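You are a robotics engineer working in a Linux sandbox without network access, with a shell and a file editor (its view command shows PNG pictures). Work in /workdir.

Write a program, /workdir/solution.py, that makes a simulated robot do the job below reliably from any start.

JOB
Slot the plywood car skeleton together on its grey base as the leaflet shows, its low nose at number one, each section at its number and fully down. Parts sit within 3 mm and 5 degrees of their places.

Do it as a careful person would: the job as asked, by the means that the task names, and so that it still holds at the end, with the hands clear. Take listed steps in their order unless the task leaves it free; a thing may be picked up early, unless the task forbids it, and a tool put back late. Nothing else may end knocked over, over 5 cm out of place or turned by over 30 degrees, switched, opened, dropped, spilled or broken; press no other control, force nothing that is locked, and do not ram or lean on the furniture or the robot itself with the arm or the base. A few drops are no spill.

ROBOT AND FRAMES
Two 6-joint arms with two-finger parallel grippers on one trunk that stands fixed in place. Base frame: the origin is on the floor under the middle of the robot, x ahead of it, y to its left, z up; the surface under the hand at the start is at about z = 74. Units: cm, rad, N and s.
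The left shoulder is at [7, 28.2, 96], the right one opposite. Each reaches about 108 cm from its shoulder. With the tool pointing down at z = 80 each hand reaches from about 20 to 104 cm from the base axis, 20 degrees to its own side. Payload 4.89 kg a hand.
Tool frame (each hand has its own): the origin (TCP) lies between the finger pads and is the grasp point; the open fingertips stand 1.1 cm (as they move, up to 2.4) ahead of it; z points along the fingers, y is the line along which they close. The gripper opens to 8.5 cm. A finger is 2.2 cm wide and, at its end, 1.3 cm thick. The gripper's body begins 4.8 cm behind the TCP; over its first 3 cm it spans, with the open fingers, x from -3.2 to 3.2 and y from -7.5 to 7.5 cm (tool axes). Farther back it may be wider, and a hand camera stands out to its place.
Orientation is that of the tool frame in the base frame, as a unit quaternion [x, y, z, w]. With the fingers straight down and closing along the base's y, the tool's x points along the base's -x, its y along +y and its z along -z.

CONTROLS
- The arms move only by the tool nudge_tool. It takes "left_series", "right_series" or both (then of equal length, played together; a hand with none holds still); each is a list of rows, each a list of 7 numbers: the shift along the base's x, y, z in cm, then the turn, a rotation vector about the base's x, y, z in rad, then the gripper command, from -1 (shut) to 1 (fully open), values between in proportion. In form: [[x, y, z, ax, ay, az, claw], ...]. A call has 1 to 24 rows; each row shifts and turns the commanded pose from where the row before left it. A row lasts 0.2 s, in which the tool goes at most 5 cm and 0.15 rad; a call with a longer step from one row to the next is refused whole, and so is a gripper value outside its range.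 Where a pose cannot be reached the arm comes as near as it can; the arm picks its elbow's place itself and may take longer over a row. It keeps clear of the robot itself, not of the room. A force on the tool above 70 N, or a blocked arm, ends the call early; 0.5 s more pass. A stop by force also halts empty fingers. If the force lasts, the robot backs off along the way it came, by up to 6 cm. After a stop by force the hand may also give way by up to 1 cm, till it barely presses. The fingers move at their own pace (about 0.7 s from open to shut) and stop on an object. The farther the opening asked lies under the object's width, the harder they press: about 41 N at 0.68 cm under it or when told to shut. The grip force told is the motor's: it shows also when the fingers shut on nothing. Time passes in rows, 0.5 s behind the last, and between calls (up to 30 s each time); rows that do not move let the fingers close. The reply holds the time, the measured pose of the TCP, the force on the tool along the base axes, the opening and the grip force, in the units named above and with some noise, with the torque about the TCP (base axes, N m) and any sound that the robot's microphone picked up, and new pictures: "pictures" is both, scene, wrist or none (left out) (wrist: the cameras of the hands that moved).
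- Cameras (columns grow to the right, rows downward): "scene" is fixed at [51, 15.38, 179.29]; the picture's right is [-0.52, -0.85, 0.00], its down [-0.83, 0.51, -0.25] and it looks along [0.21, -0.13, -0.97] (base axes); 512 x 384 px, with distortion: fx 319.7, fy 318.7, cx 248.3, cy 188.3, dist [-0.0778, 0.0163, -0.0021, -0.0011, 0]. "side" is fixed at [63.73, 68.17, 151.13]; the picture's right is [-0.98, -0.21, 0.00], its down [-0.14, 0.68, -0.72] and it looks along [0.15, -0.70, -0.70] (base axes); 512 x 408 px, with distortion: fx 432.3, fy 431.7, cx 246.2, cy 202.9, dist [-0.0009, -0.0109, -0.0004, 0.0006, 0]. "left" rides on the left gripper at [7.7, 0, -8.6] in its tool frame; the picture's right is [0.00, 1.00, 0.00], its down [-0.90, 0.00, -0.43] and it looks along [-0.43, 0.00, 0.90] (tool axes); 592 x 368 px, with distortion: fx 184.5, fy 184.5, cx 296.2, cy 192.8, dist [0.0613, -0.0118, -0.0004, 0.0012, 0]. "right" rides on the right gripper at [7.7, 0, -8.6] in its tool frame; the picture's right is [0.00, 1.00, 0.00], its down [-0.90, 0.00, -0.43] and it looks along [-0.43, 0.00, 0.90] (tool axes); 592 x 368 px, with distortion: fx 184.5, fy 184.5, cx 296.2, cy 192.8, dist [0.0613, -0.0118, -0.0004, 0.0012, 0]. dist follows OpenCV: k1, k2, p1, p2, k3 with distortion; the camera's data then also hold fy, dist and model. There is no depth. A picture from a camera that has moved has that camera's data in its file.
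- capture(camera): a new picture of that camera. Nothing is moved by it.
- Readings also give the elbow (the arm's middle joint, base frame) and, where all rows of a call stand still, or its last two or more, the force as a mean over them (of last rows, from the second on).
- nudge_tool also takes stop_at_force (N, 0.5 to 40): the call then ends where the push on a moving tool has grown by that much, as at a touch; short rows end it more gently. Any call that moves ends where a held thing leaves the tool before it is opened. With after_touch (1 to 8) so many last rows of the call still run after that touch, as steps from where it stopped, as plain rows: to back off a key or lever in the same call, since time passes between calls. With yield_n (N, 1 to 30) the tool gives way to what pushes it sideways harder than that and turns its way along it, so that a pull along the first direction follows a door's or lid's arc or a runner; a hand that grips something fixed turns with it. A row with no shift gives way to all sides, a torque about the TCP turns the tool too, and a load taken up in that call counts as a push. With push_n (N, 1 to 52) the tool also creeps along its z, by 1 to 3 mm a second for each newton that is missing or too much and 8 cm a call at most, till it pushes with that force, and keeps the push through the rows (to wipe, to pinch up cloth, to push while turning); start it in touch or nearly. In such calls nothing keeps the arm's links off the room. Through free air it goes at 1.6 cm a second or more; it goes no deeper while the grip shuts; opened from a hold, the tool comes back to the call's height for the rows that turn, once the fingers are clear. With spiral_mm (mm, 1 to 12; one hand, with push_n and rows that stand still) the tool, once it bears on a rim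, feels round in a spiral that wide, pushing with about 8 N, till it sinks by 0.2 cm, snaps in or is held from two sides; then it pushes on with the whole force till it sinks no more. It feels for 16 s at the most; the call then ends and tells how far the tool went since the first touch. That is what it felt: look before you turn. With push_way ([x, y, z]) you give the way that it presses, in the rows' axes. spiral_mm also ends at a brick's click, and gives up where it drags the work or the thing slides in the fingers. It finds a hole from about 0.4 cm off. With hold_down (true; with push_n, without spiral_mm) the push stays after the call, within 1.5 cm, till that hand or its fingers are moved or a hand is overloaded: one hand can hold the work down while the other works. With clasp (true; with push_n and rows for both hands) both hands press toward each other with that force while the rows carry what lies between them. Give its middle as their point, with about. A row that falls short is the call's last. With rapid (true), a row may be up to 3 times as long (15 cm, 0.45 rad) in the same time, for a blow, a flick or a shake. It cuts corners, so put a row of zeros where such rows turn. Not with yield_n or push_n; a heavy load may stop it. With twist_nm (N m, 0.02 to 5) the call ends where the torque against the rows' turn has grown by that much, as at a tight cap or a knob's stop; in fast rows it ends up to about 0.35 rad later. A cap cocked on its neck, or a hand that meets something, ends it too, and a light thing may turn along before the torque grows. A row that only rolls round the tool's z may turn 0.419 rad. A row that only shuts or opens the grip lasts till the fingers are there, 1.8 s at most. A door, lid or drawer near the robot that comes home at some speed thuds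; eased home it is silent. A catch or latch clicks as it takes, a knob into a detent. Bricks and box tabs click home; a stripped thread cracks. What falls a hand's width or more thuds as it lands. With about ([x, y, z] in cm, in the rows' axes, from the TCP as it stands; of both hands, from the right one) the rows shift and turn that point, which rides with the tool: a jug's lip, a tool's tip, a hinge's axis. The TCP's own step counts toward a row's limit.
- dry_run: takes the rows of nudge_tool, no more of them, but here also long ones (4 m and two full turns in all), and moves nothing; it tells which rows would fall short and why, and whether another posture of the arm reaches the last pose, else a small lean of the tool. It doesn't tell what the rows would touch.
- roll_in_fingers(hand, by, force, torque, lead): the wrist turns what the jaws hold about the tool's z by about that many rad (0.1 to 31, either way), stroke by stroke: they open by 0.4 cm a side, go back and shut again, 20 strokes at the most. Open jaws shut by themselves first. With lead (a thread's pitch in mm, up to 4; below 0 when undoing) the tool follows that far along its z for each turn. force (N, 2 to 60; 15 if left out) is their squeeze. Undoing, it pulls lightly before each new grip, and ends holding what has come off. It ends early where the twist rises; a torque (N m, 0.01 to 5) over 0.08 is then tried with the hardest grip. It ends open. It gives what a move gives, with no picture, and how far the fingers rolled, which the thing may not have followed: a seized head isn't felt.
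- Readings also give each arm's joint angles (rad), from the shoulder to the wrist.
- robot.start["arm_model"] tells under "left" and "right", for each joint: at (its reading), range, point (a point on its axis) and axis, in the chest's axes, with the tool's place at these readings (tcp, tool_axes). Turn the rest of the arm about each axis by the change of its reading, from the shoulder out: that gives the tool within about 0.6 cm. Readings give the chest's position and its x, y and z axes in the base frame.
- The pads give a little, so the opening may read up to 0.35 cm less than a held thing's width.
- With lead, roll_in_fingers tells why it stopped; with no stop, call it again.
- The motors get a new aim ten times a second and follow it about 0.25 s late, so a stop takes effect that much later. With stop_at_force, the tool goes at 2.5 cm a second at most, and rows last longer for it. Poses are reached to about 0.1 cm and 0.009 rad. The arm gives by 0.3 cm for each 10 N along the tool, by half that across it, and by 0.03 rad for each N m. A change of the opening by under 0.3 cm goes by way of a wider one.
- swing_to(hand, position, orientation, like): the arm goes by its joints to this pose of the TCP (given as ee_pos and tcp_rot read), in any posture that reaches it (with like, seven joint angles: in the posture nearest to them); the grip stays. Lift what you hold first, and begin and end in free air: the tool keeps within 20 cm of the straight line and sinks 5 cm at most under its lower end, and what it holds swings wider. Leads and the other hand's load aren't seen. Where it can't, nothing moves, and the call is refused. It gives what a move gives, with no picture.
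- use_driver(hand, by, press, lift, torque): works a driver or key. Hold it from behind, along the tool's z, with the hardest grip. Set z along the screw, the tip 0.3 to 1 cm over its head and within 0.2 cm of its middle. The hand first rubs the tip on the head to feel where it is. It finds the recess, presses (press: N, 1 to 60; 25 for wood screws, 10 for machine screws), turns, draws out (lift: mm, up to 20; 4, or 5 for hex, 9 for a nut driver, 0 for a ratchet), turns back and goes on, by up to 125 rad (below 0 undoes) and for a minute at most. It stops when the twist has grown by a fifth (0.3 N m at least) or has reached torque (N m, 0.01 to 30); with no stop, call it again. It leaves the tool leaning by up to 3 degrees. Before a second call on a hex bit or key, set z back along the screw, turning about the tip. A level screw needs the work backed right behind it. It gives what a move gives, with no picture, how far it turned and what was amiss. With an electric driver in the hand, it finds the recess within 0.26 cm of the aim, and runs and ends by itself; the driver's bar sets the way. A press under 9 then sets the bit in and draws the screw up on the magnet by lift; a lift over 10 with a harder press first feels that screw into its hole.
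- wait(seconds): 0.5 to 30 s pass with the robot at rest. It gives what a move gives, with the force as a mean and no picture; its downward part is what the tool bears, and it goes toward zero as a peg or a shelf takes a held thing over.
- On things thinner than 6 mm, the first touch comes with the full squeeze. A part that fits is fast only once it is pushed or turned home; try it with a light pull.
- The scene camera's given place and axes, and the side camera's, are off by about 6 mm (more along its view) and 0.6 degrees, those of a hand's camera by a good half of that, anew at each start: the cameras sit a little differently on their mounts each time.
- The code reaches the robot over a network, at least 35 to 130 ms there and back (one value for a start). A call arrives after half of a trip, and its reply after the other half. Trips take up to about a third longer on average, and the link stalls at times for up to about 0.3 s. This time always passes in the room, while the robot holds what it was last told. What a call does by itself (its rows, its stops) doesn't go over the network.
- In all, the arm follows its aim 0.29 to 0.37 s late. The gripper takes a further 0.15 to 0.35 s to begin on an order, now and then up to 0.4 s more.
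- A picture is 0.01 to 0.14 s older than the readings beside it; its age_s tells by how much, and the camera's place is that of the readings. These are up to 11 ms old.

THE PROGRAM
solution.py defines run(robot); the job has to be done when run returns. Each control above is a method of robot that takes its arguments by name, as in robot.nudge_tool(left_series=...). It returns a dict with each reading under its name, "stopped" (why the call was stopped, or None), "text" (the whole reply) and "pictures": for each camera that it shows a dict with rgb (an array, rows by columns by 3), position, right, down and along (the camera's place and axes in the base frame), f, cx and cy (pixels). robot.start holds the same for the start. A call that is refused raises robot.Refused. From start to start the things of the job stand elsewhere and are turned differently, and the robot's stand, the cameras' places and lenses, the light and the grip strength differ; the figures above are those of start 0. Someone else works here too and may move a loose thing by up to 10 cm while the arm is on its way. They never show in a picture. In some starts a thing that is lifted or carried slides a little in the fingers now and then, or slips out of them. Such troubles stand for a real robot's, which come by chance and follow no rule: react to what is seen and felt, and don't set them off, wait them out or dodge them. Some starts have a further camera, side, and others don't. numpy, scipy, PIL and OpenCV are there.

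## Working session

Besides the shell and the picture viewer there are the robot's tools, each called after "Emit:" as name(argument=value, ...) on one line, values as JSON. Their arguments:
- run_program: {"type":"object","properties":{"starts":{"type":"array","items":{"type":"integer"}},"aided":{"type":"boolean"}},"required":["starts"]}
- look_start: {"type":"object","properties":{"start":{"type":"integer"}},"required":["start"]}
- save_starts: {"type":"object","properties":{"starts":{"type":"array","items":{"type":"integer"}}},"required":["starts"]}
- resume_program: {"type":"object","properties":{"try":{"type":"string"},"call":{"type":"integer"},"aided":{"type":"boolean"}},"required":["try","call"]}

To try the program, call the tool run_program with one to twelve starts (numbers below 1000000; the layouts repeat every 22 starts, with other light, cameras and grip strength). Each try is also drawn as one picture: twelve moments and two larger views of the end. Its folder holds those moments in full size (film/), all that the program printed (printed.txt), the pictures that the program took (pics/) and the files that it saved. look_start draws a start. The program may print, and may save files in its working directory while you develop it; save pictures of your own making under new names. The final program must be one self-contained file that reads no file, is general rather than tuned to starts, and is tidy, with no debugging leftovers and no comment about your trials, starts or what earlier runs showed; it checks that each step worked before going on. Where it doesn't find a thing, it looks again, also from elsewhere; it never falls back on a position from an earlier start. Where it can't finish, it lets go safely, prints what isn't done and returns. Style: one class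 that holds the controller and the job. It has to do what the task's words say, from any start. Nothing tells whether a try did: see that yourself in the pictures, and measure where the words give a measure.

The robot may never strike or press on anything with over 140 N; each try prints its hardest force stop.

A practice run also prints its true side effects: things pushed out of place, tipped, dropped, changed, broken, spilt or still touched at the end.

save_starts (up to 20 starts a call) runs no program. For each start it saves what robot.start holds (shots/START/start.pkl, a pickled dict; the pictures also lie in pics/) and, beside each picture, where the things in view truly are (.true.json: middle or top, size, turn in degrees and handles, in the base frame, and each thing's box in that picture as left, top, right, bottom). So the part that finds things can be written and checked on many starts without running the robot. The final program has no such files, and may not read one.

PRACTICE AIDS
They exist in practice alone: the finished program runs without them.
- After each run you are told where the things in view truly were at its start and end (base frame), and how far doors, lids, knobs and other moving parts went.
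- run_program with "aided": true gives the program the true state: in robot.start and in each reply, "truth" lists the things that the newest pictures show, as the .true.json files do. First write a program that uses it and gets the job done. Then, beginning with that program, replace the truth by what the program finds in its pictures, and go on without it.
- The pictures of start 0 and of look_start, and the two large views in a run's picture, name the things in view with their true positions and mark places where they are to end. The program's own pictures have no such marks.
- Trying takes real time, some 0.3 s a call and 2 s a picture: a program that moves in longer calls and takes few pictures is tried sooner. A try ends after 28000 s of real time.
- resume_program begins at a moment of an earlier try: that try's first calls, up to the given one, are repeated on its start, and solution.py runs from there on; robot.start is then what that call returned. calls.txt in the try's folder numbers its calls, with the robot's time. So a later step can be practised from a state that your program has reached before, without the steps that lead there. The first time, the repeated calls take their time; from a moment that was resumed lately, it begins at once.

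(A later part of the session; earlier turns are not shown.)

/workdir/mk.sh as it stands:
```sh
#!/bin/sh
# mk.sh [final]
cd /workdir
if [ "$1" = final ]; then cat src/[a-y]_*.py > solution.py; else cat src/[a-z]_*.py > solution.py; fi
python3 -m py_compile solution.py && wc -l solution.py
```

Emit:
run_program(starts=[3,4,5,7,8,9,10,11,1,14,15,16])

```text
start 3: the program ran to its end; ended at 2370 s after 810 calls; force stops 0; side effects: none; picture: runs/032_start3/film.png
truly, at the start (base frame, cm): wooden wheel disc middle [64.4, -44.8, 76.7], turned 24.0 degrees; wooden wheel disc middle [94.3, -33.0, 77.5], turned -99.0 degrees; wooden wheel disc middle [100.5, -11.3, 76.7], turned -120.0 degrees; wooden wheel disc middle [78.0, -32.2, 77.5], turned -151.0 degrees; plywood side profile middle [87.1, -9.5, 80.7], turned -90.0 degrees; plywood side profile middle [92.6, -9.5, 80.7], turned -90.0 degrees; plywood section middle [69.7, 19.5, 77.6], turned -90.0 degrees; plywood section middle [79.1, 19.5, 78.1], turned -90.0 degrees; plywood section middle [93.2, 19.5, 79.4], turned -90.0 degrees; plywood section middle [83.8, 19.5, 80.1], turned -90.0 degrees; plywood section middle [88.5, 19.5, 79.9], turned -90.0 degrees; plywood section middle [74.4, 19.5, 79.5], turned -90.0 degrees; plywood section middle [65.0, 19.5, 78.7], turned -90.0 degrees; grey skeleton base middle [72.0, -9.5, 76.7], turned -90.0 degrees; skeleton project board middle [79.1, -6.0, 75.7], turned -90.0 degrees
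truly, at the end (base frame, cm): wooden wheel disc middle [79.4, 0.9, 78.7], turned 90.0 degrees; wooden wheel disc middle [66.5, 0.8, 78.7], turned -90.0 degrees; wooden wheel disc middle [66.6, -20.2, 78.7], turned -90.0 degrees; wooden wheel disc middle [79.4, -20.2, 78.7], turned -90.0 degrees; plywood side profile middle [76.0, -9.6, 81.9], turned -90.0 degrees; plywood side profile middle [70.0, -9.7, 81.9], turned -90.0 degrees; plywood section middle [72.9, 2.9, 80.0], turned 0.0 degrees; plywood section middle [72.9, -1.3, 80.5], turned -180.0 degrees; plywood section middle [72.9, -5.5, 81.8], turned -180.0 degrees; plywood section middle [72.9, -9.6, 82.5], turned -180.0 degrees; plywood section middle [72.9, -13.9, 82.3], turned 0.0 degrees; plywood section middle [74.2, 19.9, 79.6], turned -90.0 degrees; plywood section middle [87.1, -21.0, 78.7], turned -90.0 degrees
calls | 810 | time | 2370.0 | place_plate ('it slipped out of the fingers') | place_plate ('the fingers cannot get at it') | place_plate ('the fingers cannot get at it') | place_plate ('it slipped out of the fingers') | place_plate ('it cannot be set in as it is held') | place_plate ('it cannot be set in as it is held') | place_plate ('it slipped out of the fingers') | place_plate ('it was not where it had been') | place_plate ('it slipped out of the fingers') | place_plate ('it slipped out of the fingers')

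start 4: the program ran to its end; ended at 2268 s after 812 calls; force stops 0; side effects: none; picture: runs/032_start4/film.png
truly, at the start (base frame, cm): wooden wheel disc middle [88.7, -17.2, 77.5], turned -45.0 degrees; wooden wheel disc middle [95.5, -18.6, 77.5], turned -139.0 degrees; wooden wheel disc middle [73.7, -24.8, 76.7], turned -156.0 degrees; wooden wheel disc middle [72.9, -12.4, 77.5], turned 13.0 degrees; plywood side profile middle [87.1, 10.5, 80.7], turned -90.0 degrees; plywood side profile middle [92.6, 10.5, 80.7], turned -90.0 degrees; plywood section middle [69.7, 39.5, 77.6], turned -90.0 degrees; plywood section middle [79.1, 39.5, 78.1], turned -90.0 degrees; plywood section middle [93.2, 39.5, 79.4], turned -90.0 degrees; plywood section middle [83.8, 39.5, 80.1], turned -90.0 degrees; plywood section middle [88.5, 39.5, 79.9], turned -90.0 degrees; plywood section middle [74.4, 39.5, 79.5], turned -90.0 degrees; plywood section middle [65.0, 39.5, 78.7], turned -90.0 degrees; grey skeleton base middle [72.0, 10.5, 76.7], turned -90.0 degrees
truly, at the end (base frame, cm): wooden wheel disc middle [66.6, -0.1, 78.7], turned -90.0 degrees; wooden wheel disc middle [66.6, 20.9, 78.7], turned -90.0 degrees; wooden wheel disc middle [79.4, 0.0, 78.7], turned -90.0 degrees; wooden wheel disc middle [79.3, 21.0, 78.7], turned -90.0 degrees; plywood side profile middle [76.0, 10.4, 81.9], turned -90.0 degrees; plywood side profile middle [70.0, 10.4, 81.9], turned -90.0 degrees; plywood section middle [72.9, 23.0, 80.0], turned -180.0 degrees; plywood section middle [72.9, 18.8, 80.5], turned 0.0 degrees; plywood section middle [72.9, 14.6, 81.8], turned 0.0 degrees; plywood section middle [72.9, 10.4, 82.5], turned -180.0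 degrees; plywood section middle [72.9, 6.3, 82.3], turned -180.0 degrees; plywood section middle [73.0, 2.0, 81.9], turned 0.0 degrees; plywood section middle [73.0, -2.2, 81.1], turned 0.0 degrees
calls | 812 | time | 2267.9 | place_plate ('it slipped out of the fingers') | place_plate ('it slipped out of the fingers') | place_plate ('it slipped out of the fingers') | place_plate ('it was not where it had been') | place_plate ('it slipped out of the fingers') | place_plate ('it slipped out of the fingers') | place_plate ('it was not where it had been') | place_plate ('it slipped out of the fingers') | place_plate ('it slipped out of the fingers') | place_plate ('it does not sit in its place')

start 5: the program ran to its end; ended at 2329 s after 843 calls; force stops 0; side effects: none; picture: runs/032_start5/film.png
truly, at the start (base frame, cm): wooden wheel disc middle [64.1, -35.1, 76.7], turned 119.0 degrees; wooden wheel disc middle [94.7, -27.3, 77.5], turned 9.0 degrees; wooden wheel disc middle [83.8, -35.9, 76.7], turned -117.0 degrees; wooden wheel disc middle [88.0, -29.0, 77.5], turned 50.0 degrees; plywood side profile middle [87.1, 0.5, 80.7], turned -90.0 degrees; plywood side profile middle [92.6, 0.5, 80.7], turned -90.0 degrees; plywood section middle [69.7, 29.5, 77.6], turned -90.0 degrees; plywood section middle [79.1, 29.5, 78.1], turned -90.0 degrees; plywood section middle [93.2, 29.5, 79.4], turned -90.0 degrees; plywood section middle [83.8, 29.5, 80.1], turned -90.0 degrees; plywood section middle [88.5, 29.5, 79.9], turned -90.0 degrees; plywood section middle [74.4, 29.5, 79.5], turned -90.0 degrees; plywood section middle [65.0, 29.5, 78.7], turned -90.0 degrees; grey skeleton base middle [72.0, 0.5, 76.7], turned -90.0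 degrees; skeleton project board middle [79.1, 4.0, 75.7], turned -90.0 degrees
truly, at the end (base frame, cm): wooden wheel disc middle [79.4, 10.9, 78.7], turned 90.0 degrees; wooden wheel disc middle [66.5, -10.0, 78.7], turned -90.0 degrees; wooden wheel disc middle [66.6, 11.0, 78.7], turned 90.0 degrees; wooden wheel disc middle [79.4, -10.1, 78.7], turned -90.0 degrees; plywood side profile middle [75.9, 0.5, 81.9], turned -90.0 degrees; plywood side profile middle [69.9, 0.5, 81.9], turned -90.0 degrees; plywood section middle [73.0, 13.1, 80.0], turned 0.0 degrees; plywood section middle [72.9, 8.9, 80.5], turned 180.0 degrees; plywood section middle [72.9, 4.7, 81.8], turned 0.0 degrees; plywood section middle [72.9, 0.5, 82.5], turned 0.0 degrees; plywood section middle [72.9, -3.7, 82.3], turned 180.0 degrees; plywood section middle [74.5, -7.9, 85.0], turned -179.0 degrees; plywood section middle [65.0, 29.5, 78.7], turned -90.0 degrees
calls | 843 | time | 2328.8 | place_wheel ('it did not go down') | place_wheel ('it slipped out of the fingers') | place_wheel ('it was not where it had been') | place_plate ('it slipped out of the fingers') | place_plate ('it cannot be set in as it is held') | place_plate ('it cannot be set in as it is held') | place_plate ('it cannot be set in as it is held') | place_plate ('it cannot be set in as it is held') | place_plate ('it cannot be set in as it is held') | place_plate ('it cannot be set in as it is held')

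start 7: the program ran to its end; ended at 2375 s after 816 calls; force stops 0; side effects: none; picture: runs/032_start7/film.png
truly, at the start (base frame, cm): wooden wheel disc middle [79.1, -40.3, 76.7], turned -60.0 degrees; wooden wheel disc middle [102.2, -29.4, 76.7], turned 91.0 degrees; wooden wheel disc middle [67.9, -39.3, 76.7], turned -118.0 degrees; wooden wheel disc middle [70.4, -30.7, 77.5], turned 149.0 degrees; plywood side profile middle [87.1, -4.5, 80.7], turned -90.0 degrees; plywood side profile middle [92.6, -4.5, 80.7], turned -90.0 degrees; plywood section middle [69.7, 24.5, 77.6], turned -90.0 degrees; plywood section middle [79.1, 24.5, 78.1], turned -90.0 degrees; plywood section middle [93.2, 24.5, 79.4], turned -90.0 degrees; plywood section middle [83.8, 24.5, 80.1], turned -90.0 degrees; plywood section middle [88.5, 24.5, 79.9], turned -90.0 degrees; plywood section middle [74.4, 24.5, 79.5], turned -90.0 degrees; plywood section middle [65.0, 24.5, 78.7], turned -90.0 degrees; grey skeleton base middle [72.0, -4.5, 76.7], turned -90.0 degrees; skeleton project board middle [79.1, -1.0, 75.7], turned -90.0 degrees
truly, at the end (base frame, cm): wooden wheel disc middle [79.2, 6.0, 78.7], turned -90.0 degrees; wooden wheel disc middle [66.6, -15.1, 78.7], turned 90.0 degrees; wooden wheel disc middle [66.4, 6.0, 78.7], turned -90.0 degrees; wooden wheel disc middle [79.3, -15.1, 78.7], turned 90.0 degrees; plywood side profile middle [75.9, -4.6, 81.9], turned -90.0 degrees; plywood side profile middle [69.9, -4.6, 81.9], turned -90.0 degrees; plywood section middle [72.8, 8.0, 80.0], turned 0.0 degrees; plywood section middle [72.8, 3.8, 80.5], turned 179.0 degrees; plywood section middle [72.9, -0.4, 81.8], turned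 180.0 degrees; plywood section middle [72.9, -4.5, 82.5], turned 180.0 degrees; plywood section middle [72.9, -8.8, 82.3], turned 180.0 degrees; plywood section middle [72.9, -12.9, 81.9], turned 0.0 degrees; plywood section middle [64.9, 24.5, 78.7], turned -90.0 degrees
calls | 816 | time | 2374.8 | place_plate ('it slipped out of the fingers') | place_plate ('it cannot be set in as it is held') | place_plate ('it cannot be set in as it is held') | place_plate ('it cannot be set in as it is held') | place_plate ('it cannot be set in as it is held') | place_plate ('it cannot be set in as it is held') | place_plate ('it slipped out of the fingers') | place_plate ('it slipped out of the fingers') | place_plate ('it slipped out of the fingers') | place_plate ('it slipped out of the fingers')

start 8: the program ran to its end; ended at 1965 s after 676 calls; force stops 0; side effects: none; picture: runs/032_start8/film.png
truly, at the start (base frame, cm): wooden wheel disc middle [60.0, -32.6, 76.7], turned -78.0 degrees; wooden wheel disc middle [79.3, -33.7, 77.5], turned -4.0 degrees; wooden wheel disc middle [102.3, -24.8, 74.7], turned -106.0 degrees; wooden wheel disc middle [90.1, 1.2, 77.5], turned -92.0 degrees; plywood side profile middle [87.1, -4.5, 80.7], turned -90.0 degrees; plywood side profile middle [92.6, -4.5, 80.7], turned -90.0 degrees; plywood section middle [69.7, 24.5, 77.6], turned -90.0 degrees; plywood section middle [79.1, 24.5, 78.1], turned -90.0 degrees; plywood section middle [93.2, 24.5, 79.4], turned -90.0 degrees; plywood section middle [83.8, 24.5, 80.1], turned -90.0 degrees; plywood section middle [88.5, 24.5, 79.9], turned -90.0 degrees; plywood section middle [74.4, 24.5, 79.5], turned -90.0 degrees; plywood section middle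 [65.0, 24.5, 78.7], turned -90.0 degrees; grey skeleton base middle [72.0, -4.5, 76.7], turned -90.0 degrees; skeleton project board middle [79.1, -1.0, 75.7], turned -90.0 degrees
truly, at the end (base frame, cm): wooden wheel disc middle [79.4, 6.1, 78.7], turned 90.0 degrees; wooden wheel disc middle [79.4, -15.0, 78.7], turned 90.0 degrees; wooden wheel disc middle [66.5, -15.0, 78.7], turned 90.0 degrees; wooden wheel disc middle [66.6, 6.0, 78.7], turned -90.0 degrees; plywood side profile middle [76.0, -4.5, 81.9], turned -90.0 degrees; plywood side profile middle [70.0, -4.5, 81.9], turned -90.0 degrees; plywood section middle [73.0, 8.1, 80.0], turned -1.0 degrees; plywood section middle [73.0, 3.9, 80.5], turned 180.0 degrees; plywood section middle [73.0, -0.3, 81.8], turned 180.0 degrees; plywood section middle [73.0, -4.4, 82.5], turned 180.0 degrees; plywood section middle [73.0, -8.6, 82.3], turned 180.0 degrees; plywood section middle [72.9, -12.8, 81.9], turned 180.0 degrees; plywood section middle [73.0, -17.0, 81.1], turned 180.0 degrees
calls | 676 | time | 1965.0 | place_wheel ('it did not go down') | place_plate ('it slipped out of the fingers') | place_plate ('it slipped out of the fingers') | place_plate ('it slipped out of the fingers') | place_plate ('it slipped out of the fingers') | place_plate ('it slipped out of the fingers') | place_plate ('it slipped out of the fingers') | place_plate ('it slipped out of the fingers')

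start 9: the program ran to its end; ended at 2063 s after 750 calls; force stops 0; side effects: none; picture: runs/032_start9/film.png
truly, at the start (base frame, cm): wooden wheel disc middle [62.6, -23.4, 77.5], turned -26.0 degrees; wooden wheel disc middle [78.2, -23.0, 77.5], turned 178.0 degrees; wooden wheel disc middle [80.9, -36.4, 76.7], turned -43.0 degrees; wooden wheel disc middle [97.5, -17.4, 76.7], turned -78.0 degrees; plywood side profile middle [87.1, 0.5, 80.7], turned -90.0 degrees; plywood side profile middle [92.6, 0.5, 80.7], turned -90.0 degrees; plywood section middle [69.7, 29.5, 77.6], turned -90.0 degrees; plywood section middle [79.1, 29.5, 78.1], turned -90.0 degrees; plywood section middle [93.2, 29.5, 79.4], turned -90.0 degrees; plywood section middle [83.8, 29.5, 80.1], turned -90.0 degrees; plywood section middle [88.5, 29.5, 79.9], turned -90.0 degrees; plywood section middle [74.4, 29.5, 79.5], turned -90.0 degrees; plywood section middle [65.0, 29.5, 78.7], turned -90.0 degrees; grey skeleton base middle [72.0, 0.5, 76.7], turned -90.0 degrees; skeleton project board middle [79.1, 4.0, 75.7], turned -90.0 degrees
truly, at the end (base frame, cm): wooden wheel disc middle [66.6, 10.9, 78.7], turned -90.0 degrees; wooden wheel disc middle [79.4, -10.0, 78.7], turned -90.0 degrees; wooden wheel disc middle [79.3, 10.9, 78.7], turned -90.0 degrees; wooden wheel disc middle [66.6, -10.2, 78.7], turned -90.0 degrees; plywood side profile middle [75.9, 0.4, 81.9], turned -90.0 degrees; plywood side profile middle [69.9, 0.4, 81.9], turned -90.0 degrees; plywood section middle [72.9, 13.0, 80.0], turned -180.0 degrees; plywood section middle [72.9, 8.8, 80.5], turned 180.0 degrees; plywood section middle [72.9, 4.6, 81.8], turned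 0.0 degrees; plywood section middle [72.9, 0.4, 82.5], turned 180.0 degrees; plywood section middle [72.9, -3.8, 82.3], turned -180.0 degrees; plywood section middle [73.0, -8.0, 81.9], turned -180.0 degrees; plywood section middle [73.0, -12.2, 81.1], turned 0.0 degrees
calls | 750 | time | 2062.4 | place_plate ('it slipped out of the fingers') | place_plate ('it slipped out of the fingers') | place_plate ('it slipped out of the fingers') | place_plate ('it slipped out of the fingers') | place_plate ('it slipped out of the fingers') | place_plate ('it slipped out of the fingers') | place_plate ('it slipped out of the fingers') | place_plate ('it does not sit in its place') | place_plate ('it was not where it had been') | place_plate ('it slipped out of the fingers')

start 10: the program ran to its end; ended at 2336 s after 791 calls; force stops 0; side effects: none; picture: runs/032_start10/film.png
truly, at the start (base frame, cm): wooden wheel disc middle [83.9, -15.9, 77.5], turned -107.0 degrees; wooden wheel disc middle [71.7, -22.7, 77.5], turned -56.0 degrees; wooden wheel disc middle [101.8, -19.3, 76.7], turned -115.0 degrees; wooden wheel disc middle [91.8, -20.5, 77.5], turned 104.0 degrees; plywood side profile middle [87.1, 0.5, 80.7], turned -90.0 degrees; plywood side profile middle [92.6, 0.5, 80.7], turned -90.0 degrees; plywood section middle [69.7, 29.5, 77.6], turned -90.0 degrees; plywood section middle [79.1, 29.5, 78.1], turned -90.0 degrees; plywood section middle [93.2, 29.5, 79.4], turned -90.0 degrees; plywood section middle [83.8, 29.5, 80.1], turned -90.0 degrees; plywood section middle [88.5, 29.5, 79.9], turned -90.0 degrees; plywood section middle [74.4, 29.5, 79.5], turned -90.0 degrees; plywood section middle [65.0, 29.5, 78.7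], turned -90.0 degrees; grey skeleton base middle [72.0, 0.5, 76.7], turned -90.0 degrees; skeleton project board middle [79.1, 4.0, 75.7], turned -90.0 degrees
truly, at the end (base frame, cm): wooden wheel disc middle [78.1, -8.2, 78.8], turned -89.0 degrees; wooden wheel disc middle [65.3, -8.6, 79.0], turned -88.0 degrees; wooden wheel disc middle [64.7, 12.5, 79.3], turned -90.0 degrees; wooden wheel disc middle [77.5, 12.7, 79.1], turned -89.0 degrees; plywood side profile middle [74.4, 2.1, 82.2], turned -89.0 degrees; plywood side profile middle [68.4, 2.0, 82.3], turned -89.0 degrees; plywood section middle [71.1, 14.7, 80.6], turned -178.0 degrees; plywood section middle [71.2, 10.5, 81.0], turned -178.0 degrees; plywood section middle [71.3, 6.2, 82.3], turned -178.0 degrees; plywood section middle [71.4, 2.0, 82.9], turned 2.0 degrees; plywood section middle [80.0, 23.8, 76.7], turned -113.0 degrees; plywood section middle [74.1, 32.7, 79.6], turned -90.0 degrees; plywood section middle [64.9, 29.1, 78.7], turned -90.0 degrees
calls | 791 | time | 2335.7 | place_plate ('it slipped out of the fingers') | place_plate ('it slipped out of the fingers') | place_plate ('it slipped out of the fingers') | place_plate ('it met something on its way') | place_plate ('it met something on its way') | place_plate ('it slipped out of the fingers') | place_plate ('it did not go down') | place_plate ('it did not go down') | place_plate ('it slipped out of the fingers') | place_plate ('the fingers cannot get at it')

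start 11: the program ran to its end; ended at 1974 s after 700 calls; force stops 0; side effects: none; picture: runs/032_start11/film.png
truly, at the start (base frame, cm): wooden wheel disc middle [94.1, -33.6, 77.5], turned 3.0 degrees; wooden wheel disc middle [66.7, -31.0, 77.5], turned 12.0 degrees; wooden wheel disc middle [79.2, -35.5, 77.5], turned -109.0 degrees; wooden wheel disc middle [96.1, -17.7, 77.5], turned 76.0 degrees; plywood side profile middle [87.1, -9.5, 80.7], turned -90.0 degrees; plywood side profile middle [92.6, -9.5, 80.7], turned -90.0 degrees; plywood section middle [69.7, 19.5, 77.6], turned -90.0 degrees; plywood section middle [79.1, 19.5, 78.1], turned -90.0 degrees; plywood section middle [93.2, 19.5, 79.4], turned -90.0 degrees; plywood section middle [83.8, 19.5, 80.1], turned -90.0 degrees; plywood section middle [88.5, 19.5, 79.9], turned -90.0 degrees; plywood section middle [74.4, 19.5, 79.5], turned -90.0 degrees; plywood section middle [65.0, 19.5, 78.7], turned -90.0 degrees; grey skeleton base middle [72.0, -9.5, 76.7], turned -90.0 degrees; skeleton project board middle [79.1, -6.0, 75.7], turned -90.0 degrees
truly, at the end (base frame, cm): wooden wheel disc middle [66.6, 1.1, 78.7], turned 90.0 degrees; wooden wheel disc middle [79.4, 1.1, 78.7], turned 91.0 degrees; wooden wheel disc middle [79.4, -20.0, 78.7], turned -90.0 degrees; wooden wheel disc middle [66.6, -20.0, 78.7], turned -91.0 degrees; plywood side profile middle [76.0, -9.4, 81.9], turned -90.0 degrees; plywood side profile middle [70.0, -9.4, 81.9], turned -90.0 degrees; plywood section middle [73.0, 3.2, 80.0], turned 180.0 degrees; plywood section middle [73.0, -1.0, 80.5], turned 180.0 degrees; plywood section middle [73.0, -5.2, 81.8], turned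 180.0 degrees; plywood section middle [73.0, -9.4, 82.5], turned 180.0 degrees; plywood section middle [73.0, -13.6, 82.3], turned 180.0 degrees; plywood section middle [73.0, -17.8, 81.9], turned 180.0 degrees; plywood section middle [73.0, -22.0, 81.1], turned 180.0 degrees
calls | 700 | time | 1974.1 | place_wheel ('it did not go down') | place_plate ('it slipped out of the fingers') | place_plate ('it slipped out of the fingers') | place_plate ('it slipped out of the fingers') | place_plate ('it slipped out of the fingers') | place_plate ('it slipped out of the fingers') | place_plate ('it slipped out of the fingers') | place_plate ('it slipped out of the fingers') | place_plate ('it does not sit in its place')

start 1: the program ran to its end; ended at 2339 s after 897 calls; force stops 0; side effects: none; picture: runs/032_start1/film.png
truly, at the start (base frame, cm): wooden wheel disc middle [94.7, -41.2, 76.7], turned 28.0 degrees; wooden wheel disc middle [79.6, -40.7, 76.7], turned -114.0 degrees; wooden wheel disc middle [100.1, -33.3, 77.5], turned 74.0 degrees; wooden wheel disc middle [80.2, -27.0, 77.5], turned 161.0 degrees; plywood side profile middle [92.1, -4.5, 80.7], turned -90.0 degrees; plywood side profile middle [97.6, -4.5, 80.7], turned -90.0 degrees; plywood section middle [74.7, 24.5, 77.6], turned -90.0 degrees; plywood section middle [84.1, 24.5, 78.1], turned -90.0 degrees; plywood section middle [98.2, 24.5, 79.4], turned -90.0 degrees; plywood section middle [88.8, 24.5, 80.1], turned -90.0 degrees; plywood section middle [93.5, 24.5, 79.9], turned -90.0 degrees; plywood section middle [79.4, 24.5, 79.5], turned -90.0 degrees; plywood section middle [70.0, 24.5, 78.7], turned -90.0 degrees; grey skeleton base middle [77.0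, -4.5, 76.7], turned -90.0 degrees; skeleton project board middle [84.1, -1.0, 75.7], turned -90.0 degrees
truly, at the end (base frame, cm): wooden wheel disc middle [71.5, 5.8, 78.7], turned 89.0 degrees; wooden wheel disc middle [84.3, -15.1, 78.7], turned -89.0 degrees; wooden wheel disc middle [71.5, -15.0, 78.7], turned 90.0 degrees; wooden wheel disc middle [84.4, 5.9, 78.7], turned -90.0 degrees; plywood side profile middle [80.9, -4.6, 81.9], turned -90.0 degrees; plywood side profile middle [75.0, -4.6, 81.9], turned -90.0 degrees; plywood section middle [78.0, 8.0, 80.0], turned 180.0 degrees; plywood section middle [78.0, 3.8, 80.5], turned 179.0 degrees; plywood section middle [78.0, -0.4, 81.8], turned 0.0 degrees; plywood section middle [78.0, -4.6, 82.5], turned 180.0 degrees; plywood section middle [78.0, -8.8, 82.3], turned 180.0 degrees; plywood section middle [106.4, -9.0, 74.2], turned 93.0 degrees; plywood section middle [70.0, 24.5, 78.7], turned -90.0 degrees
calls | 897 | time | 2338.7 | place_wheel ('it does not sit in its pocket') | place_plate ('it slipped out of the fingers') | place_plate ('it slipped out of the fingers') | place_plate ('it slipped out of the fingers') | place_plate ('it slipped out of the fingers') | place_plate ('it slipped out of the fingers') | place_plate ('the fingers cannot get at it') | place_plate ('the fingers cannot get at it') | place_plate ('the fingers did not close on it') | place_plate ('it slipped out of the fingers')

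start 14: the program ran to its end; ended at 2378 s after 866 calls; force stops 0; side effects: none; picture: runs/032_start14/film.png
truly, at the start (base frame, cm): wooden wheel disc middle [70.2, -43.3, 76.7], turned 55.0 degrees; wooden wheel disc middle [102.6, -22.2, 76.7], turned 40.0 degrees; wooden wheel disc middle [59.8, -13.3, 76.7], turned -88.0 degrees; wooden wheel disc middle [103.0, -32.1, 76.7], turned 5.0 degrees; plywood side profile middle [87.1, -9.5, 80.7], turned -90.0 degrees; plywood side profile middle [92.6, -9.5, 80.7], turned -90.0 degrees; plywood section middle [69.7, 19.5, 77.6], turned -90.0 degrees; plywood section middle [79.1, 19.5, 78.1], turned -90.0 degrees; plywood section middle [93.2, 19.5, 79.4], turned -90.0 degrees; plywood section middle [83.8, 19.5, 80.1], turned -90.0 degrees; plywood section middle [88.5, 19.5, 79.9], turned -90.0 degrees; plywood section middle [74.4, 19.5, 79.5], turned -90.0 degrees; plywood section middle [65.0, 19.5, 78.7], turned -90.0 degrees; grey skeleton base middle [72.0, -9.5, 76.7], turned -90.0 degrees; skeleton project board middle [79.1, -6.0, 75.7], turned -90.0 degrees
truly, at the end (base frame, cm): wooden wheel disc middle [79.4, -20.0, 78.7], turned -90.0 degrees; wooden wheel disc middle [66.6, -20.0, 78.7], turned 90.0 degrees; wooden wheel disc middle [79.4, 1.1, 78.7], turned -90.0 degrees; wooden wheel disc middle [66.6, 1.0, 78.7], turned -90.0 degrees; plywood side profile middle [76.0, -9.5, 81.9], turned -90.0 degrees; plywood side profile middle [69.9, -9.5, 81.9], turned -90.0 degrees; plywood section middle [72.9, 3.1, 80.0], turned 180.0 degrees; plywood section middle [72.9, -1.1, 80.5], turned 180.0 degrees; plywood section middle [72.9, -5.3, 81.8], turned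 180.0 degrees; plywood section middle [72.9, -9.5, 82.5], turned 180.0 degrees; plywood section middle [72.9, -13.7, 82.3], turned 180.0 degrees; plywood section middle [72.9, -17.9, 81.9], turned 0.0 degrees; plywood section middle [73.0, -22.1, 81.1], turned 180.0 degrees
truly, parts that move: blue mailer right front ear turns from 90 (shut) to 0 (open) degrees: -0 at the start, -0 to -0 on the way, -0 at the end
calls | 866 | time | 2377.7 | place_wheel ('it slipped out of the fingers') | place_plate ('it slipped out of the fingers') | place_plate ('it slipped out of the fingers') | place_plate ('it slipped out of the fingers') | place_plate ('it slipped out of the fingers') | place_plate ('it slipped out of the fingers') | place_plate ('it slipped out of the fingers') | place_plate ('it was not where it had been') | place_plate ('it slipped out of the fingers') | place_plate ('it slipped out of the fingers')

start 15: the program ran to its end; ended at 2301 s after 835 calls; force stops 0; side effects: bk section7 is still touched; picture: runs/032_start15/film.png
truly, at the start (base frame, cm): wooden wheel disc middle [81.6, -38.3, 77.5], turned 113.0 degrees; wooden wheel disc middle [63.5, -45.9, 76.7], turned -38.0 degrees; wooden wheel disc middle [98.4, -45.4, 76.7], turned 43.0 degrees; wooden wheel disc middle [72.2, -44.9, 76.7], turned -130.0 degrees; plywood side profile middle [87.1, -9.5, 80.7], turned -90.0 degrees; plywood side profile middle [92.6, -9.5, 80.7], turned -90.0 degrees; plywood section middle [69.7, 19.5, 77.6], turned -90.0 degrees; plywood section middle [79.1, 19.5, 78.1], turned -90.0 degrees; plywood section middle [93.2, 19.5, 79.4], turned -90.0 degrees; plywood section middle [83.8, 19.5, 80.1], turned -90.0 degrees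; plywood section middle [88.5, 19.5, 79.9], turned -90.0 degrees; plywood section middle [74.4, 19.5, 79.5], turned -90.0 degrees; plywood section middle [65.0, 19.5, 78.7], turned -90.0 degrees; grey skeleton base middle [72.0, -9.5, 76.7], turned -90.0 degrees
truly, at the end (base frame, cm): wooden wheel disc middle [79.4, -19.9, 78.7], turned -90.0 degrees; wooden wheel disc middle [66.6, 1.1, 78.7], turned -90.0 degrees; wooden wheel disc middle [66.6, -20.1, 78.7], turned 90.0 degrees; wooden wheel disc middle [79.3, 1.1, 78.7], turned -90.0 degrees; plywood side profile middle [76.0, -9.5, 81.9], turned -90.0 degrees; plywood side profile middle [70.0, -9.5, 81.9], turned -90.0 degrees; plywood section middle [72.9, 3.1, 80.0], turned 0.0 degrees; plywood section middle [72.9, -1.1, 80.5], turned 180.0 degrees; plywood section middle [72.9, -5.3, 81.8], turned 180.0 degrees; plywood section middle [73.0, -9.4, 82.5], turned -180.0 degrees; plywood section middle [73.0, -13.7, 82.3], turned 0.0 degrees; plywood section middle [73.0, -17.8, 81.9], turned 0.0 degrees; plywood section middle [64.8, 19.4, 81.6], turned -90.0 degrees; skeleton project board middle [79.1, -6.0, 75.7], turned -90.0 degrees; grey skeleton base middle [72.1, -9.5, 76.7], turned -90.0 degrees
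^^^^^^^^^^^^^^^^^^^^^^^^^^^^^^^^^^^^^^^^^
  File "solution.py", line 1969, in _haul_drop
    _INHAUL[0] = name if _DROP.get(name, 0) > 0 and name == b.unfinished()[0][1].name else False
                                                            ~~~~~~~~~~~~~~^^^
IndexError: list index out of range

calls | 835 | time | 2301.2 | place_plate ('it slipped out of the fingers') | place_plate ('it cannot be set in as it is held') | place_plate ('it cannot be set in as it is held') | place_plate ('it cannot be set in as it is held') | place_plate ('it cannot be set in as it is held') | place_plate ('it cannot be set in as it is held') | place_plate ('it slipped out of the fingers') | place_plate ('it slipped out of the fingers') | place_plate ('it slipped out of the fingers') | place_plate ('it slipped out of the fingers')

start 16: the program ran to its end; ended at 2366 s after 853 calls; force stops 0; side effects: none; picture: runs/032_start16/film.png
truly, at the start (base frame, cm): wooden wheel disc middle [67.5, -29.5, 77.5], turned 29.0 degrees; wooden wheel disc middle [87.6, -35.2, 76.7], turned 143.0 degrees; wooden wheel disc middle [76.1, -22.2, 77.5], turned 33.0 degrees; wooden wheel disc middle [69.4, -22.5, 77.5], turned -145.0 degrees; plywood side profile middle [87.1, 0.5, 80.7], turned -90.0 degrees; plywood side profile middle [92.6, 0.5, 80.7], turned -90.0 degrees; plywood section middle [69.7, 29.5, 77.6], turned -90.0 degrees; plywood section middle [79.1, 29.5, 78.1], turned -90.0 degrees; plywood section middle [93.2, 29.5, 79.4], turned -90.0 degrees; plywood section middle [83.8, 29.5, 80.1], turned -90.0 degrees; plywood section middle [88.5, 29.5, 79.9], turned -90.0 degrees; plywood section middle [74.4, 29.5, 79.5], turned -90.0 degrees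; plywood section middle [65.0, 29.5, 78.7], turned -90.0 degrees; grey skeleton base middle [72.0, 0.5, 76.7], turned -90.0 degrees
truly, at the end (base frame, cm): wooden wheel disc middle [79.3, 11.0, 78.7], turned 90.0 degrees; wooden wheel disc middle [66.5, 10.9, 78.7], turned -90.0 degrees; wooden wheel disc middle [79.4, -10.1, 78.7], turned 90.0 degrees; wooden wheel disc middle [66.5, -10.1, 78.7], turned 90.0 degrees; plywood side profile middle [76.0, 0.4, 81.9], turned -90.0 degrees; plywood side profile middle [70.0, 0.4, 81.9], turned -90.0 degrees; plywood section middle [72.0, 29.2, 76.6], turned 92.0 degrees; plywood section middle [72.9, 8.8, 80.5], turned -180.0 degrees; plywood section middle [72.9, 4.6, 81.8], turned -180.0 degrees; plywood section middle [73.0, 0.4, 82.5], turned -180.0 degrees; plywood section middle [73.0, -3.8, 82.3], turned -180.0 degrees; plywood section middle [92.6, 11.5, 79.5], turned -90.0 degrees; plywood section middle [87.1, 11.6, 78.7], turned -90.0 degrees
truly, parts that move: blue mailer right front ear turns from 90 (shut) to 0 (open) degrees: -0 at the start, -0 to -0 on the way, -0 at the end
calls | 853 | time | 2366.4 | place_plate ('it slipped out of the fingers') | place_plate ('the fingers cannot get at it') | place_plate ('the fingers cannot get at it') | place_plate ('it did not go down') | place_plate ('it did not go down') | place_plate ('it did not go down') | place_plate ('the fingers cannot get at it') | place_plate ('it cannot be set in as it is held') | place_plate ('it cannot be set in as it is held') | place_plate ('it slipped out of the fingers')
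```

```bash
cd /workdir; ./mk.sh final; python3 w/sumc.py 032 3 4 5 7 8 9 10 11 1 14 15 16 | cut -c1-250
```

```text
1858 solution.py
--- start 3
  section 1 D8/27 slip <0.82 -1.4,26.5,2.0 y0.83 z-0.56> NOPLAN <0.79 -1.3,26.5,2.0 y0.83 z-0.55> NOPLAN <0.80 -1.4,26.6,2.0 y0.83 z-0.55> <..>
  section 2 D21/28 slip <0.34 14.8,12.4,4.2 y0.88 z-0.44> <0.85 0.3,17.1,3.8 y0.69 z-0.72> asheld asheld <0.32 24.8,10.6,-2.2 y0.79 z0.61> <0.86 0.3,17.2,5.2 y0.29 z-0.96>
  section 4 notwhere <0.75 11.8,29.1,-1.2 y0.06 z1.00> D20/34 slip <0.77 1.1,19.6,-1.2 y0.01 z1.00>
  section 5 slip <0.79 16.5,29.2,-1.2 y0.00 z1.00> D13/38 slip <0.78 7.0,21.1,0.8 y0.64 z0.72>
--- start 4
  section 1 D7/27 slip <0.50 -1.4,21.2,-0.4 y0.01 z0.99> <..>
  section 2 D3/28 slip <0.24 17.1,9.7,4.0 y0.77 z-0.63> <0.89 7.2,24.1,-0.2 y0.68 z0.72>
  section 3 D22/30 slip <0.28 1.6,4.1,1.2 y0.03 z1.00> <0.82 2.2,15.8,7.0 y0.52 z-0.86>
  section 4 notwhere <0.79 11.8,28.9,-1.1 y0.06 z1.00> D15/35 slip <0.69 2.5,18.9,-1.0 y0.55 z0.83> <..>
  section 6 notwhere <0.75 2.4,30.0,-1.1 y0.05 z1.00> D33/40 slip <0.82 0.9,-0.6,12.5 y0.98 z-0.19>
  section 7 D11/50 slip <0.79 -3.2,21.3,0.4 y1.00 z0.05> notsit
--- start 5
  w notdown slip notwhere
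  section 1 D22/27 slip <0.81 1.2,17.1,3.8 y0.50 z-0.86> asheld asheld <0.82 1.1,17.1,3.8 y0.50 z-0.86> asheld asheld asheld <0.83 1.2,17.1,3.8 y0.51 z-0.86> asheld
  section 3 D22/30 slip <0.79 1.5,12.6,6.9 y0.00 z1.00> notwhere <..>
  section 5 D25/37 slip <0.81 1.0,12.2,5.0 y0.06 z1.00> notwhere <0.84 0.9,12.3,5.7 y0.74 z0.68>
  section 6 D35/38 slip <0.70 2.7,-8.4,4.2 y0.01 z1.00> <..>
--- start 7
  section 1 D4/27 slip <0.83 -1.9,24.1,-1.1 y0.62 z0.78> asheld asheld <0.88 -2.0,24.1,-1.1 y0.62 z0.78> asheld asheld asheld <0.86 -2.0,24.2,-1.1 y0.62 z0.78> slip <0.85 -0.1,18.8,-0.0 y0.53 z0.82>
  section 5 notwhere <0.81 16.6,28.8,-1.2 y0.06 z1.00> D27/38 slip <0.90 0.9,11.4,6.3 y0.84 z0.54> fingersmet <0.88 0.8,12.0,6.3 y0.86 z0.51>
--- start 8
  w notdown
  section 7 D37/51 slip <0.50 39.5,10.3,1.4 y0.98 z0.02> <0.86 0.9,7.5,5.1 y0.23 z0.97>
--- start 9
  section 3 D16/30 slip <0.91 3.0,20.8,-1.1 y0.00 z1.00> slip <0.83 3.4,22.3,-1.0 y0.67 z0.75>
  section 5 D0/37 slip <0.66 16.5,29.0,-1.2 y0.00 z1.00> <0.85 16.4,29.0,-1.2 y0.00 z1.00>
  section 6 D9/38 slip <0.82 2.9,21.0,0.4 y1.00 z0.02> notsit
  section 7 notwhere <0.74 -7.0,29.1,-1.2 y0.05 z1.00> D8/53 slip <0.78 -5.4,20.8,-0.4 y0.00 z0.99>
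--- start 10
  section 1 D15/27 slip <0.69 0.7,19.1,-1.0 y0.51 z0.86> <..> NOTFOUND <0.38 1.1,25.8,4.5 y0.90 z-0.43> <0.60 0.7,18.9,-0.9 y0.56 z0.83> NOTFOUND <..> <..> NOTFOUND <0.36 0.5,18.5,-0.5 y0.59 z0.80> <0.74 0.7,19.1,-1.0 y0.51 z0.86>
  section 2 D18/29 slip <0.31 6.9,25.3,-1.4 y0.05 z1.00> <0.91 1.2,23.1,-1.1 y0.82 z0.57>
  section 3 D21/30 slip <0.85 0.9,15.5,3.9 y0.85 z-0.53> metway metway <0.86 3.2,16.9,5.0 y0.73 z-0.66>
  section 4 D20/32 slip <0.62 3.2,23.7,-1.5 y0.72 z0.69> <..> notdown notdown <0.70 11.9,28.1,-1.8 y0.02 z1.00> <..>
  section 5 D10/36 slip <0.85 14.7,19.2,0.3 y1.00 z-0.01> NOPLAN <..>
--- start 11
  w notdown
  section 5 D33/37 slip <0.70 0.8,-1.5,12.6 y0.97 z-0.23> <..>
  section 7 D15/50 slip <0.84 -3.6,20.5,-0.5 y0.00 z0.99> notsit
--- start 1
  w notsit
  section 5 D8/38 slip <0.90 9.0,20.3,-0.0 y0.99 z0.06> NOPLAN . <0.80 9.0,20.2,-0.2 y0.99 z0.09> <..> noclose <0.83 10.5,21.4,0.0 y0.99 z0.05>
  section 6 <0.81 2.4,29.2,-1.1 y0.00 z1.00> D14/28 slip <0.75 34.2,-4.1,-1.6 y1.00 z-0.04> NOPLAN <0.80 34.1,-4.1,-1.4 y1.00 z-0.03> NOPLAN . <0.74 34.0,-4.1,-1.4 y1.00 z0.01> NOPLAN <0.74 34.1,-4.2,-1.5 y1.00 z0.01> NOPLAN <..>
--- start 14
  section 2 D7/28 slip <0.29 16.8,9.7,4.6 y0.77 z-0.64> <0.86 4.9,21.5,-0.4 y0.41 z0.90>
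  section 5 D14/37 slip <0.85 5.5,20.4,-0.3 y0.52 z0.85> slip <0.86 4.5,20.2,-0.3 y0.48 z0.87>
  section 6 notwhere <0.79 2.4,29.1,-1.2 y0.06 z1.00> D21/39 slip <0.82 0.7,18.6,-1.0 y0.97 z0.23> slip <0.82 5.6,18.9,-0.9 y0.98 z0.22>
  section 7 notwhere <0.76 -7.0,29.1,-1.2 y0.06 z1.00> D14/52 slip <0.85 -4.4,21.6,0.6 y1.00 z-0.01> notsit
--- start 15
  section 1 D22/27 slip <0.74 0.9,22.1,3.4 y0.62 z-0.79> asheld asheld <..> <0.77 0.9,22.2,3.4 y0.61 z-0.79> asheld asheld asheld <0.76 0.8,22.2,3.3 y0.62 z-0.79>
  section 5 D7/37 slip <0.89 12.1,22.2,0.5 y0.99 z-0.11> slip <0.85 15.1,22.3,0.3 y0.99 z-0.08>
  section 6 notwhere <0.74 2.4,29.5,-1.2 y0.06 z1.00> D11/39 slip <0.81 0.3,20.7,-0.3 y0.77 z0.63>
  section 7 notwhere <0.73 -7.0,29.0,-1.2 y0.06 z1.00> list index out of range') Delse/False
--- start 16
  section 1 D3/27 slip <0.89 -2.1,26.3,0.2 y0.86 z0.50> NOPLAN . <0.86 -2.1,26.3,0.2 y0.85 z0.51> <0.75 -2.0,26.1,0.5 y0.97 z0.04> notdown notdown notdown <0.84 -2.6,28.9,0.2 y0.87 z0.50> NOPLAN <..> <..> asheld asheld
  section 3 D2/30 slip <0.45 17.2,17.7,5.2 y0.31 z0.07> <0.84 19.3,25.2,-1.1 y0.31 z0.95>
  section 5 notwhere <0.78 16.5,28.9,-1.2 y0.06 z1.00> D15/38 slip <0.84 5.1,19.9,0.0 y0.99 z0.16>
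```

```bash
cd /workdir; for s in 5 7 15 3 16; do echo "-- $s"; grep -n "plan_plate\|fit_facing\|plan_handover\|== put_back" runs/032_start$s/log.txt | grep -B3 -m2 "plan_handover None" | cut -c1-230; done
```

```text
-- 5
542:   plan_plate (3s) cost=0.0 width=0.4 gape=1.1 hand=left grip [-0.    0.    5.81] [ 0.  0. -1.]
621:   plan_plate (1s) cost=0.0 width=0.4 gape=1.1 hand=left goal=None grip [ 0.    0.   -0.21] [-0.  0.  1.]
632:   fit_facing section 1 share [0.93] moved [-0.02 -0.   -0.01] [-0.    0.01 -0.  ] misfit 0.02 at [ 3.9  10.09 23.72] x[-1.0, 0.0, -0.0] y[0.0, 1.0, -0.0] z[0.0, -0.0, -1.0]
636:   plan_handover None (6s)
644:   fit_facing section 1 share [0.82] moved [-0.01 -0.    0.04] [-0.   -0.06  0.  ] misfit 0.04 at [ 4.04 10.02 23.75] x[-1.0, 0.0, -0.0] y[0.0, 1.0, -0.0] z[0.0, -0.0, -1.0]
648:   plan_handover None (6s)
-- 7
381:   plan_plate (3s) cost=0.0 width=0.4 gape=1.1 hand=left grip [ 0.   -0.    5.81] [-0.  0. -1.]
462:   plan_plate (50s) cost=14.9 width=0.4 gape=2.1 hand=left goal=None grip [ 3.68 -0.    6.66] [ 0.34  0.   -0.94]
474:   fit_facing section 1 share [0.96] moved [-0.06  0.    0.13] [-0.    0.47  0.  ] misfit 0.14 at [ 9.85 10.04 18.86] x[-0.94, -0.01, -0.35] y[0.0, -1.0, 0.0] z[-0.35, 0.0, 0.94]
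478:   plan_handover None (12s)
486:   fit_facing section 1 share [0.94] moved [-0.02  0.   -0.  ] [-0.   -0.09 -0.  ] misfit 0.03 at [ 9.9  10.02 18.91] x[-0.94, 0.01, -0.35] y[-0.0, -1.0, -0.0] z[-0.35, -0.0, 0.94]
490:   plan_handover None (10s)
-- 15
383:   plan_plate (3s) cost=0.0 width=0.4 gape=1.1 hand=left grip [-0.    0.    5.81] [ 0.  0. -1.]
463:   plan_plate (3s) cost=2.6 width=0.4 gape=1.1 hand=left goal=None grip [ 4.5   0.   -1.41] [-0.  0.  1.]
474:   fit_facing section 1 share [0.9] moved [-0.02  0.    0.08] [-0.   0.3  0. ] misfit 0.08 at [ 8.53 10.07 22.1 ] x[-1.0, -0.0, 0.01] y[-0.0, 1.0, -0.0] z[-0.01, -0.0, -1.0]
478:   plan_handover None (4s)
486:   fit_facing section 1 share [0.91] moved [ 0.02  0.   -0.04] [0.   0.19 0.  ] misfit 0.05 at [ 8.5  10.   22.51] x[-1.0, -0.0, 0.0] y[-0.0, 1.0, 0.01] z[-0.0, 0.01, -1.0]
490:   plan_handover None (5s)
-- 3
748:   plan_plate (2s) cost=0.0 width=0.4 gape=1.1 hand=left grip [-0.    0.    6.81] [ 0.  0. -1.]
843:   plan_plate (10s) cost=16.3 width=0.4 gape=5.2 hand=left goal=None grip [ 0.    0.   -0.64] [-0.  0.  1.]
857:   fit_facing section 2 share [0.99] moved [0.15 0.   0.5 ] [ 0.   -0.65  0.  ] misfit 0.51 at [ 4.   10.   22.52] x[-1.0, -0.0, -0.01] y[-0.0, 1.0, 0.01] z[0.01, 0.01, -1.0]
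861:   plan_handover None (4s)
869:   fit_facing section 2 share [0.96] moved [-0.02 -0.   -0.  ] [-0.   -0.06 -0.  ] misfit 0.02 at [ 4.15 10.05 22.51] x[-1.0, -0.0, -0.01] y[-0.0, 1.0, -0.0] z[0.01, -0.0, -1.0]
873:   plan_handover None (4s)
-- 16
970:== put_back
1004:   plan_plate (3s) cost=16.6 width=0.4 gape=3.1 hand=left goal=None grip [-4.5   0.   -1.41] [-0.  0.  1.]
1017:   fit_facing section 1 share [0.96] moved [-0.02  0.    0.29] [0.   0.37 0.  ] misfit 0.29 at [-0.54 10.09 22.1 ] x[-1.0, 0.0, 0.0] y[0.0, 1.0, 0.0] z[-0.0, 0.0, -1.0]
1021:   plan_handover None (4s)
1029:   fit_facing section 1 share [0.94] moved [0.02 0.   0.04] [ 0.   -0.11  0.  ] misfit 0.04 at [-0.52  9.94 22.07] x[-1.0, 0.0, 0.0] y[0.0, 1.0, 0.0] z[-0.0, 0.0, -1.0]
1033:   plan_handover None (3s)
```

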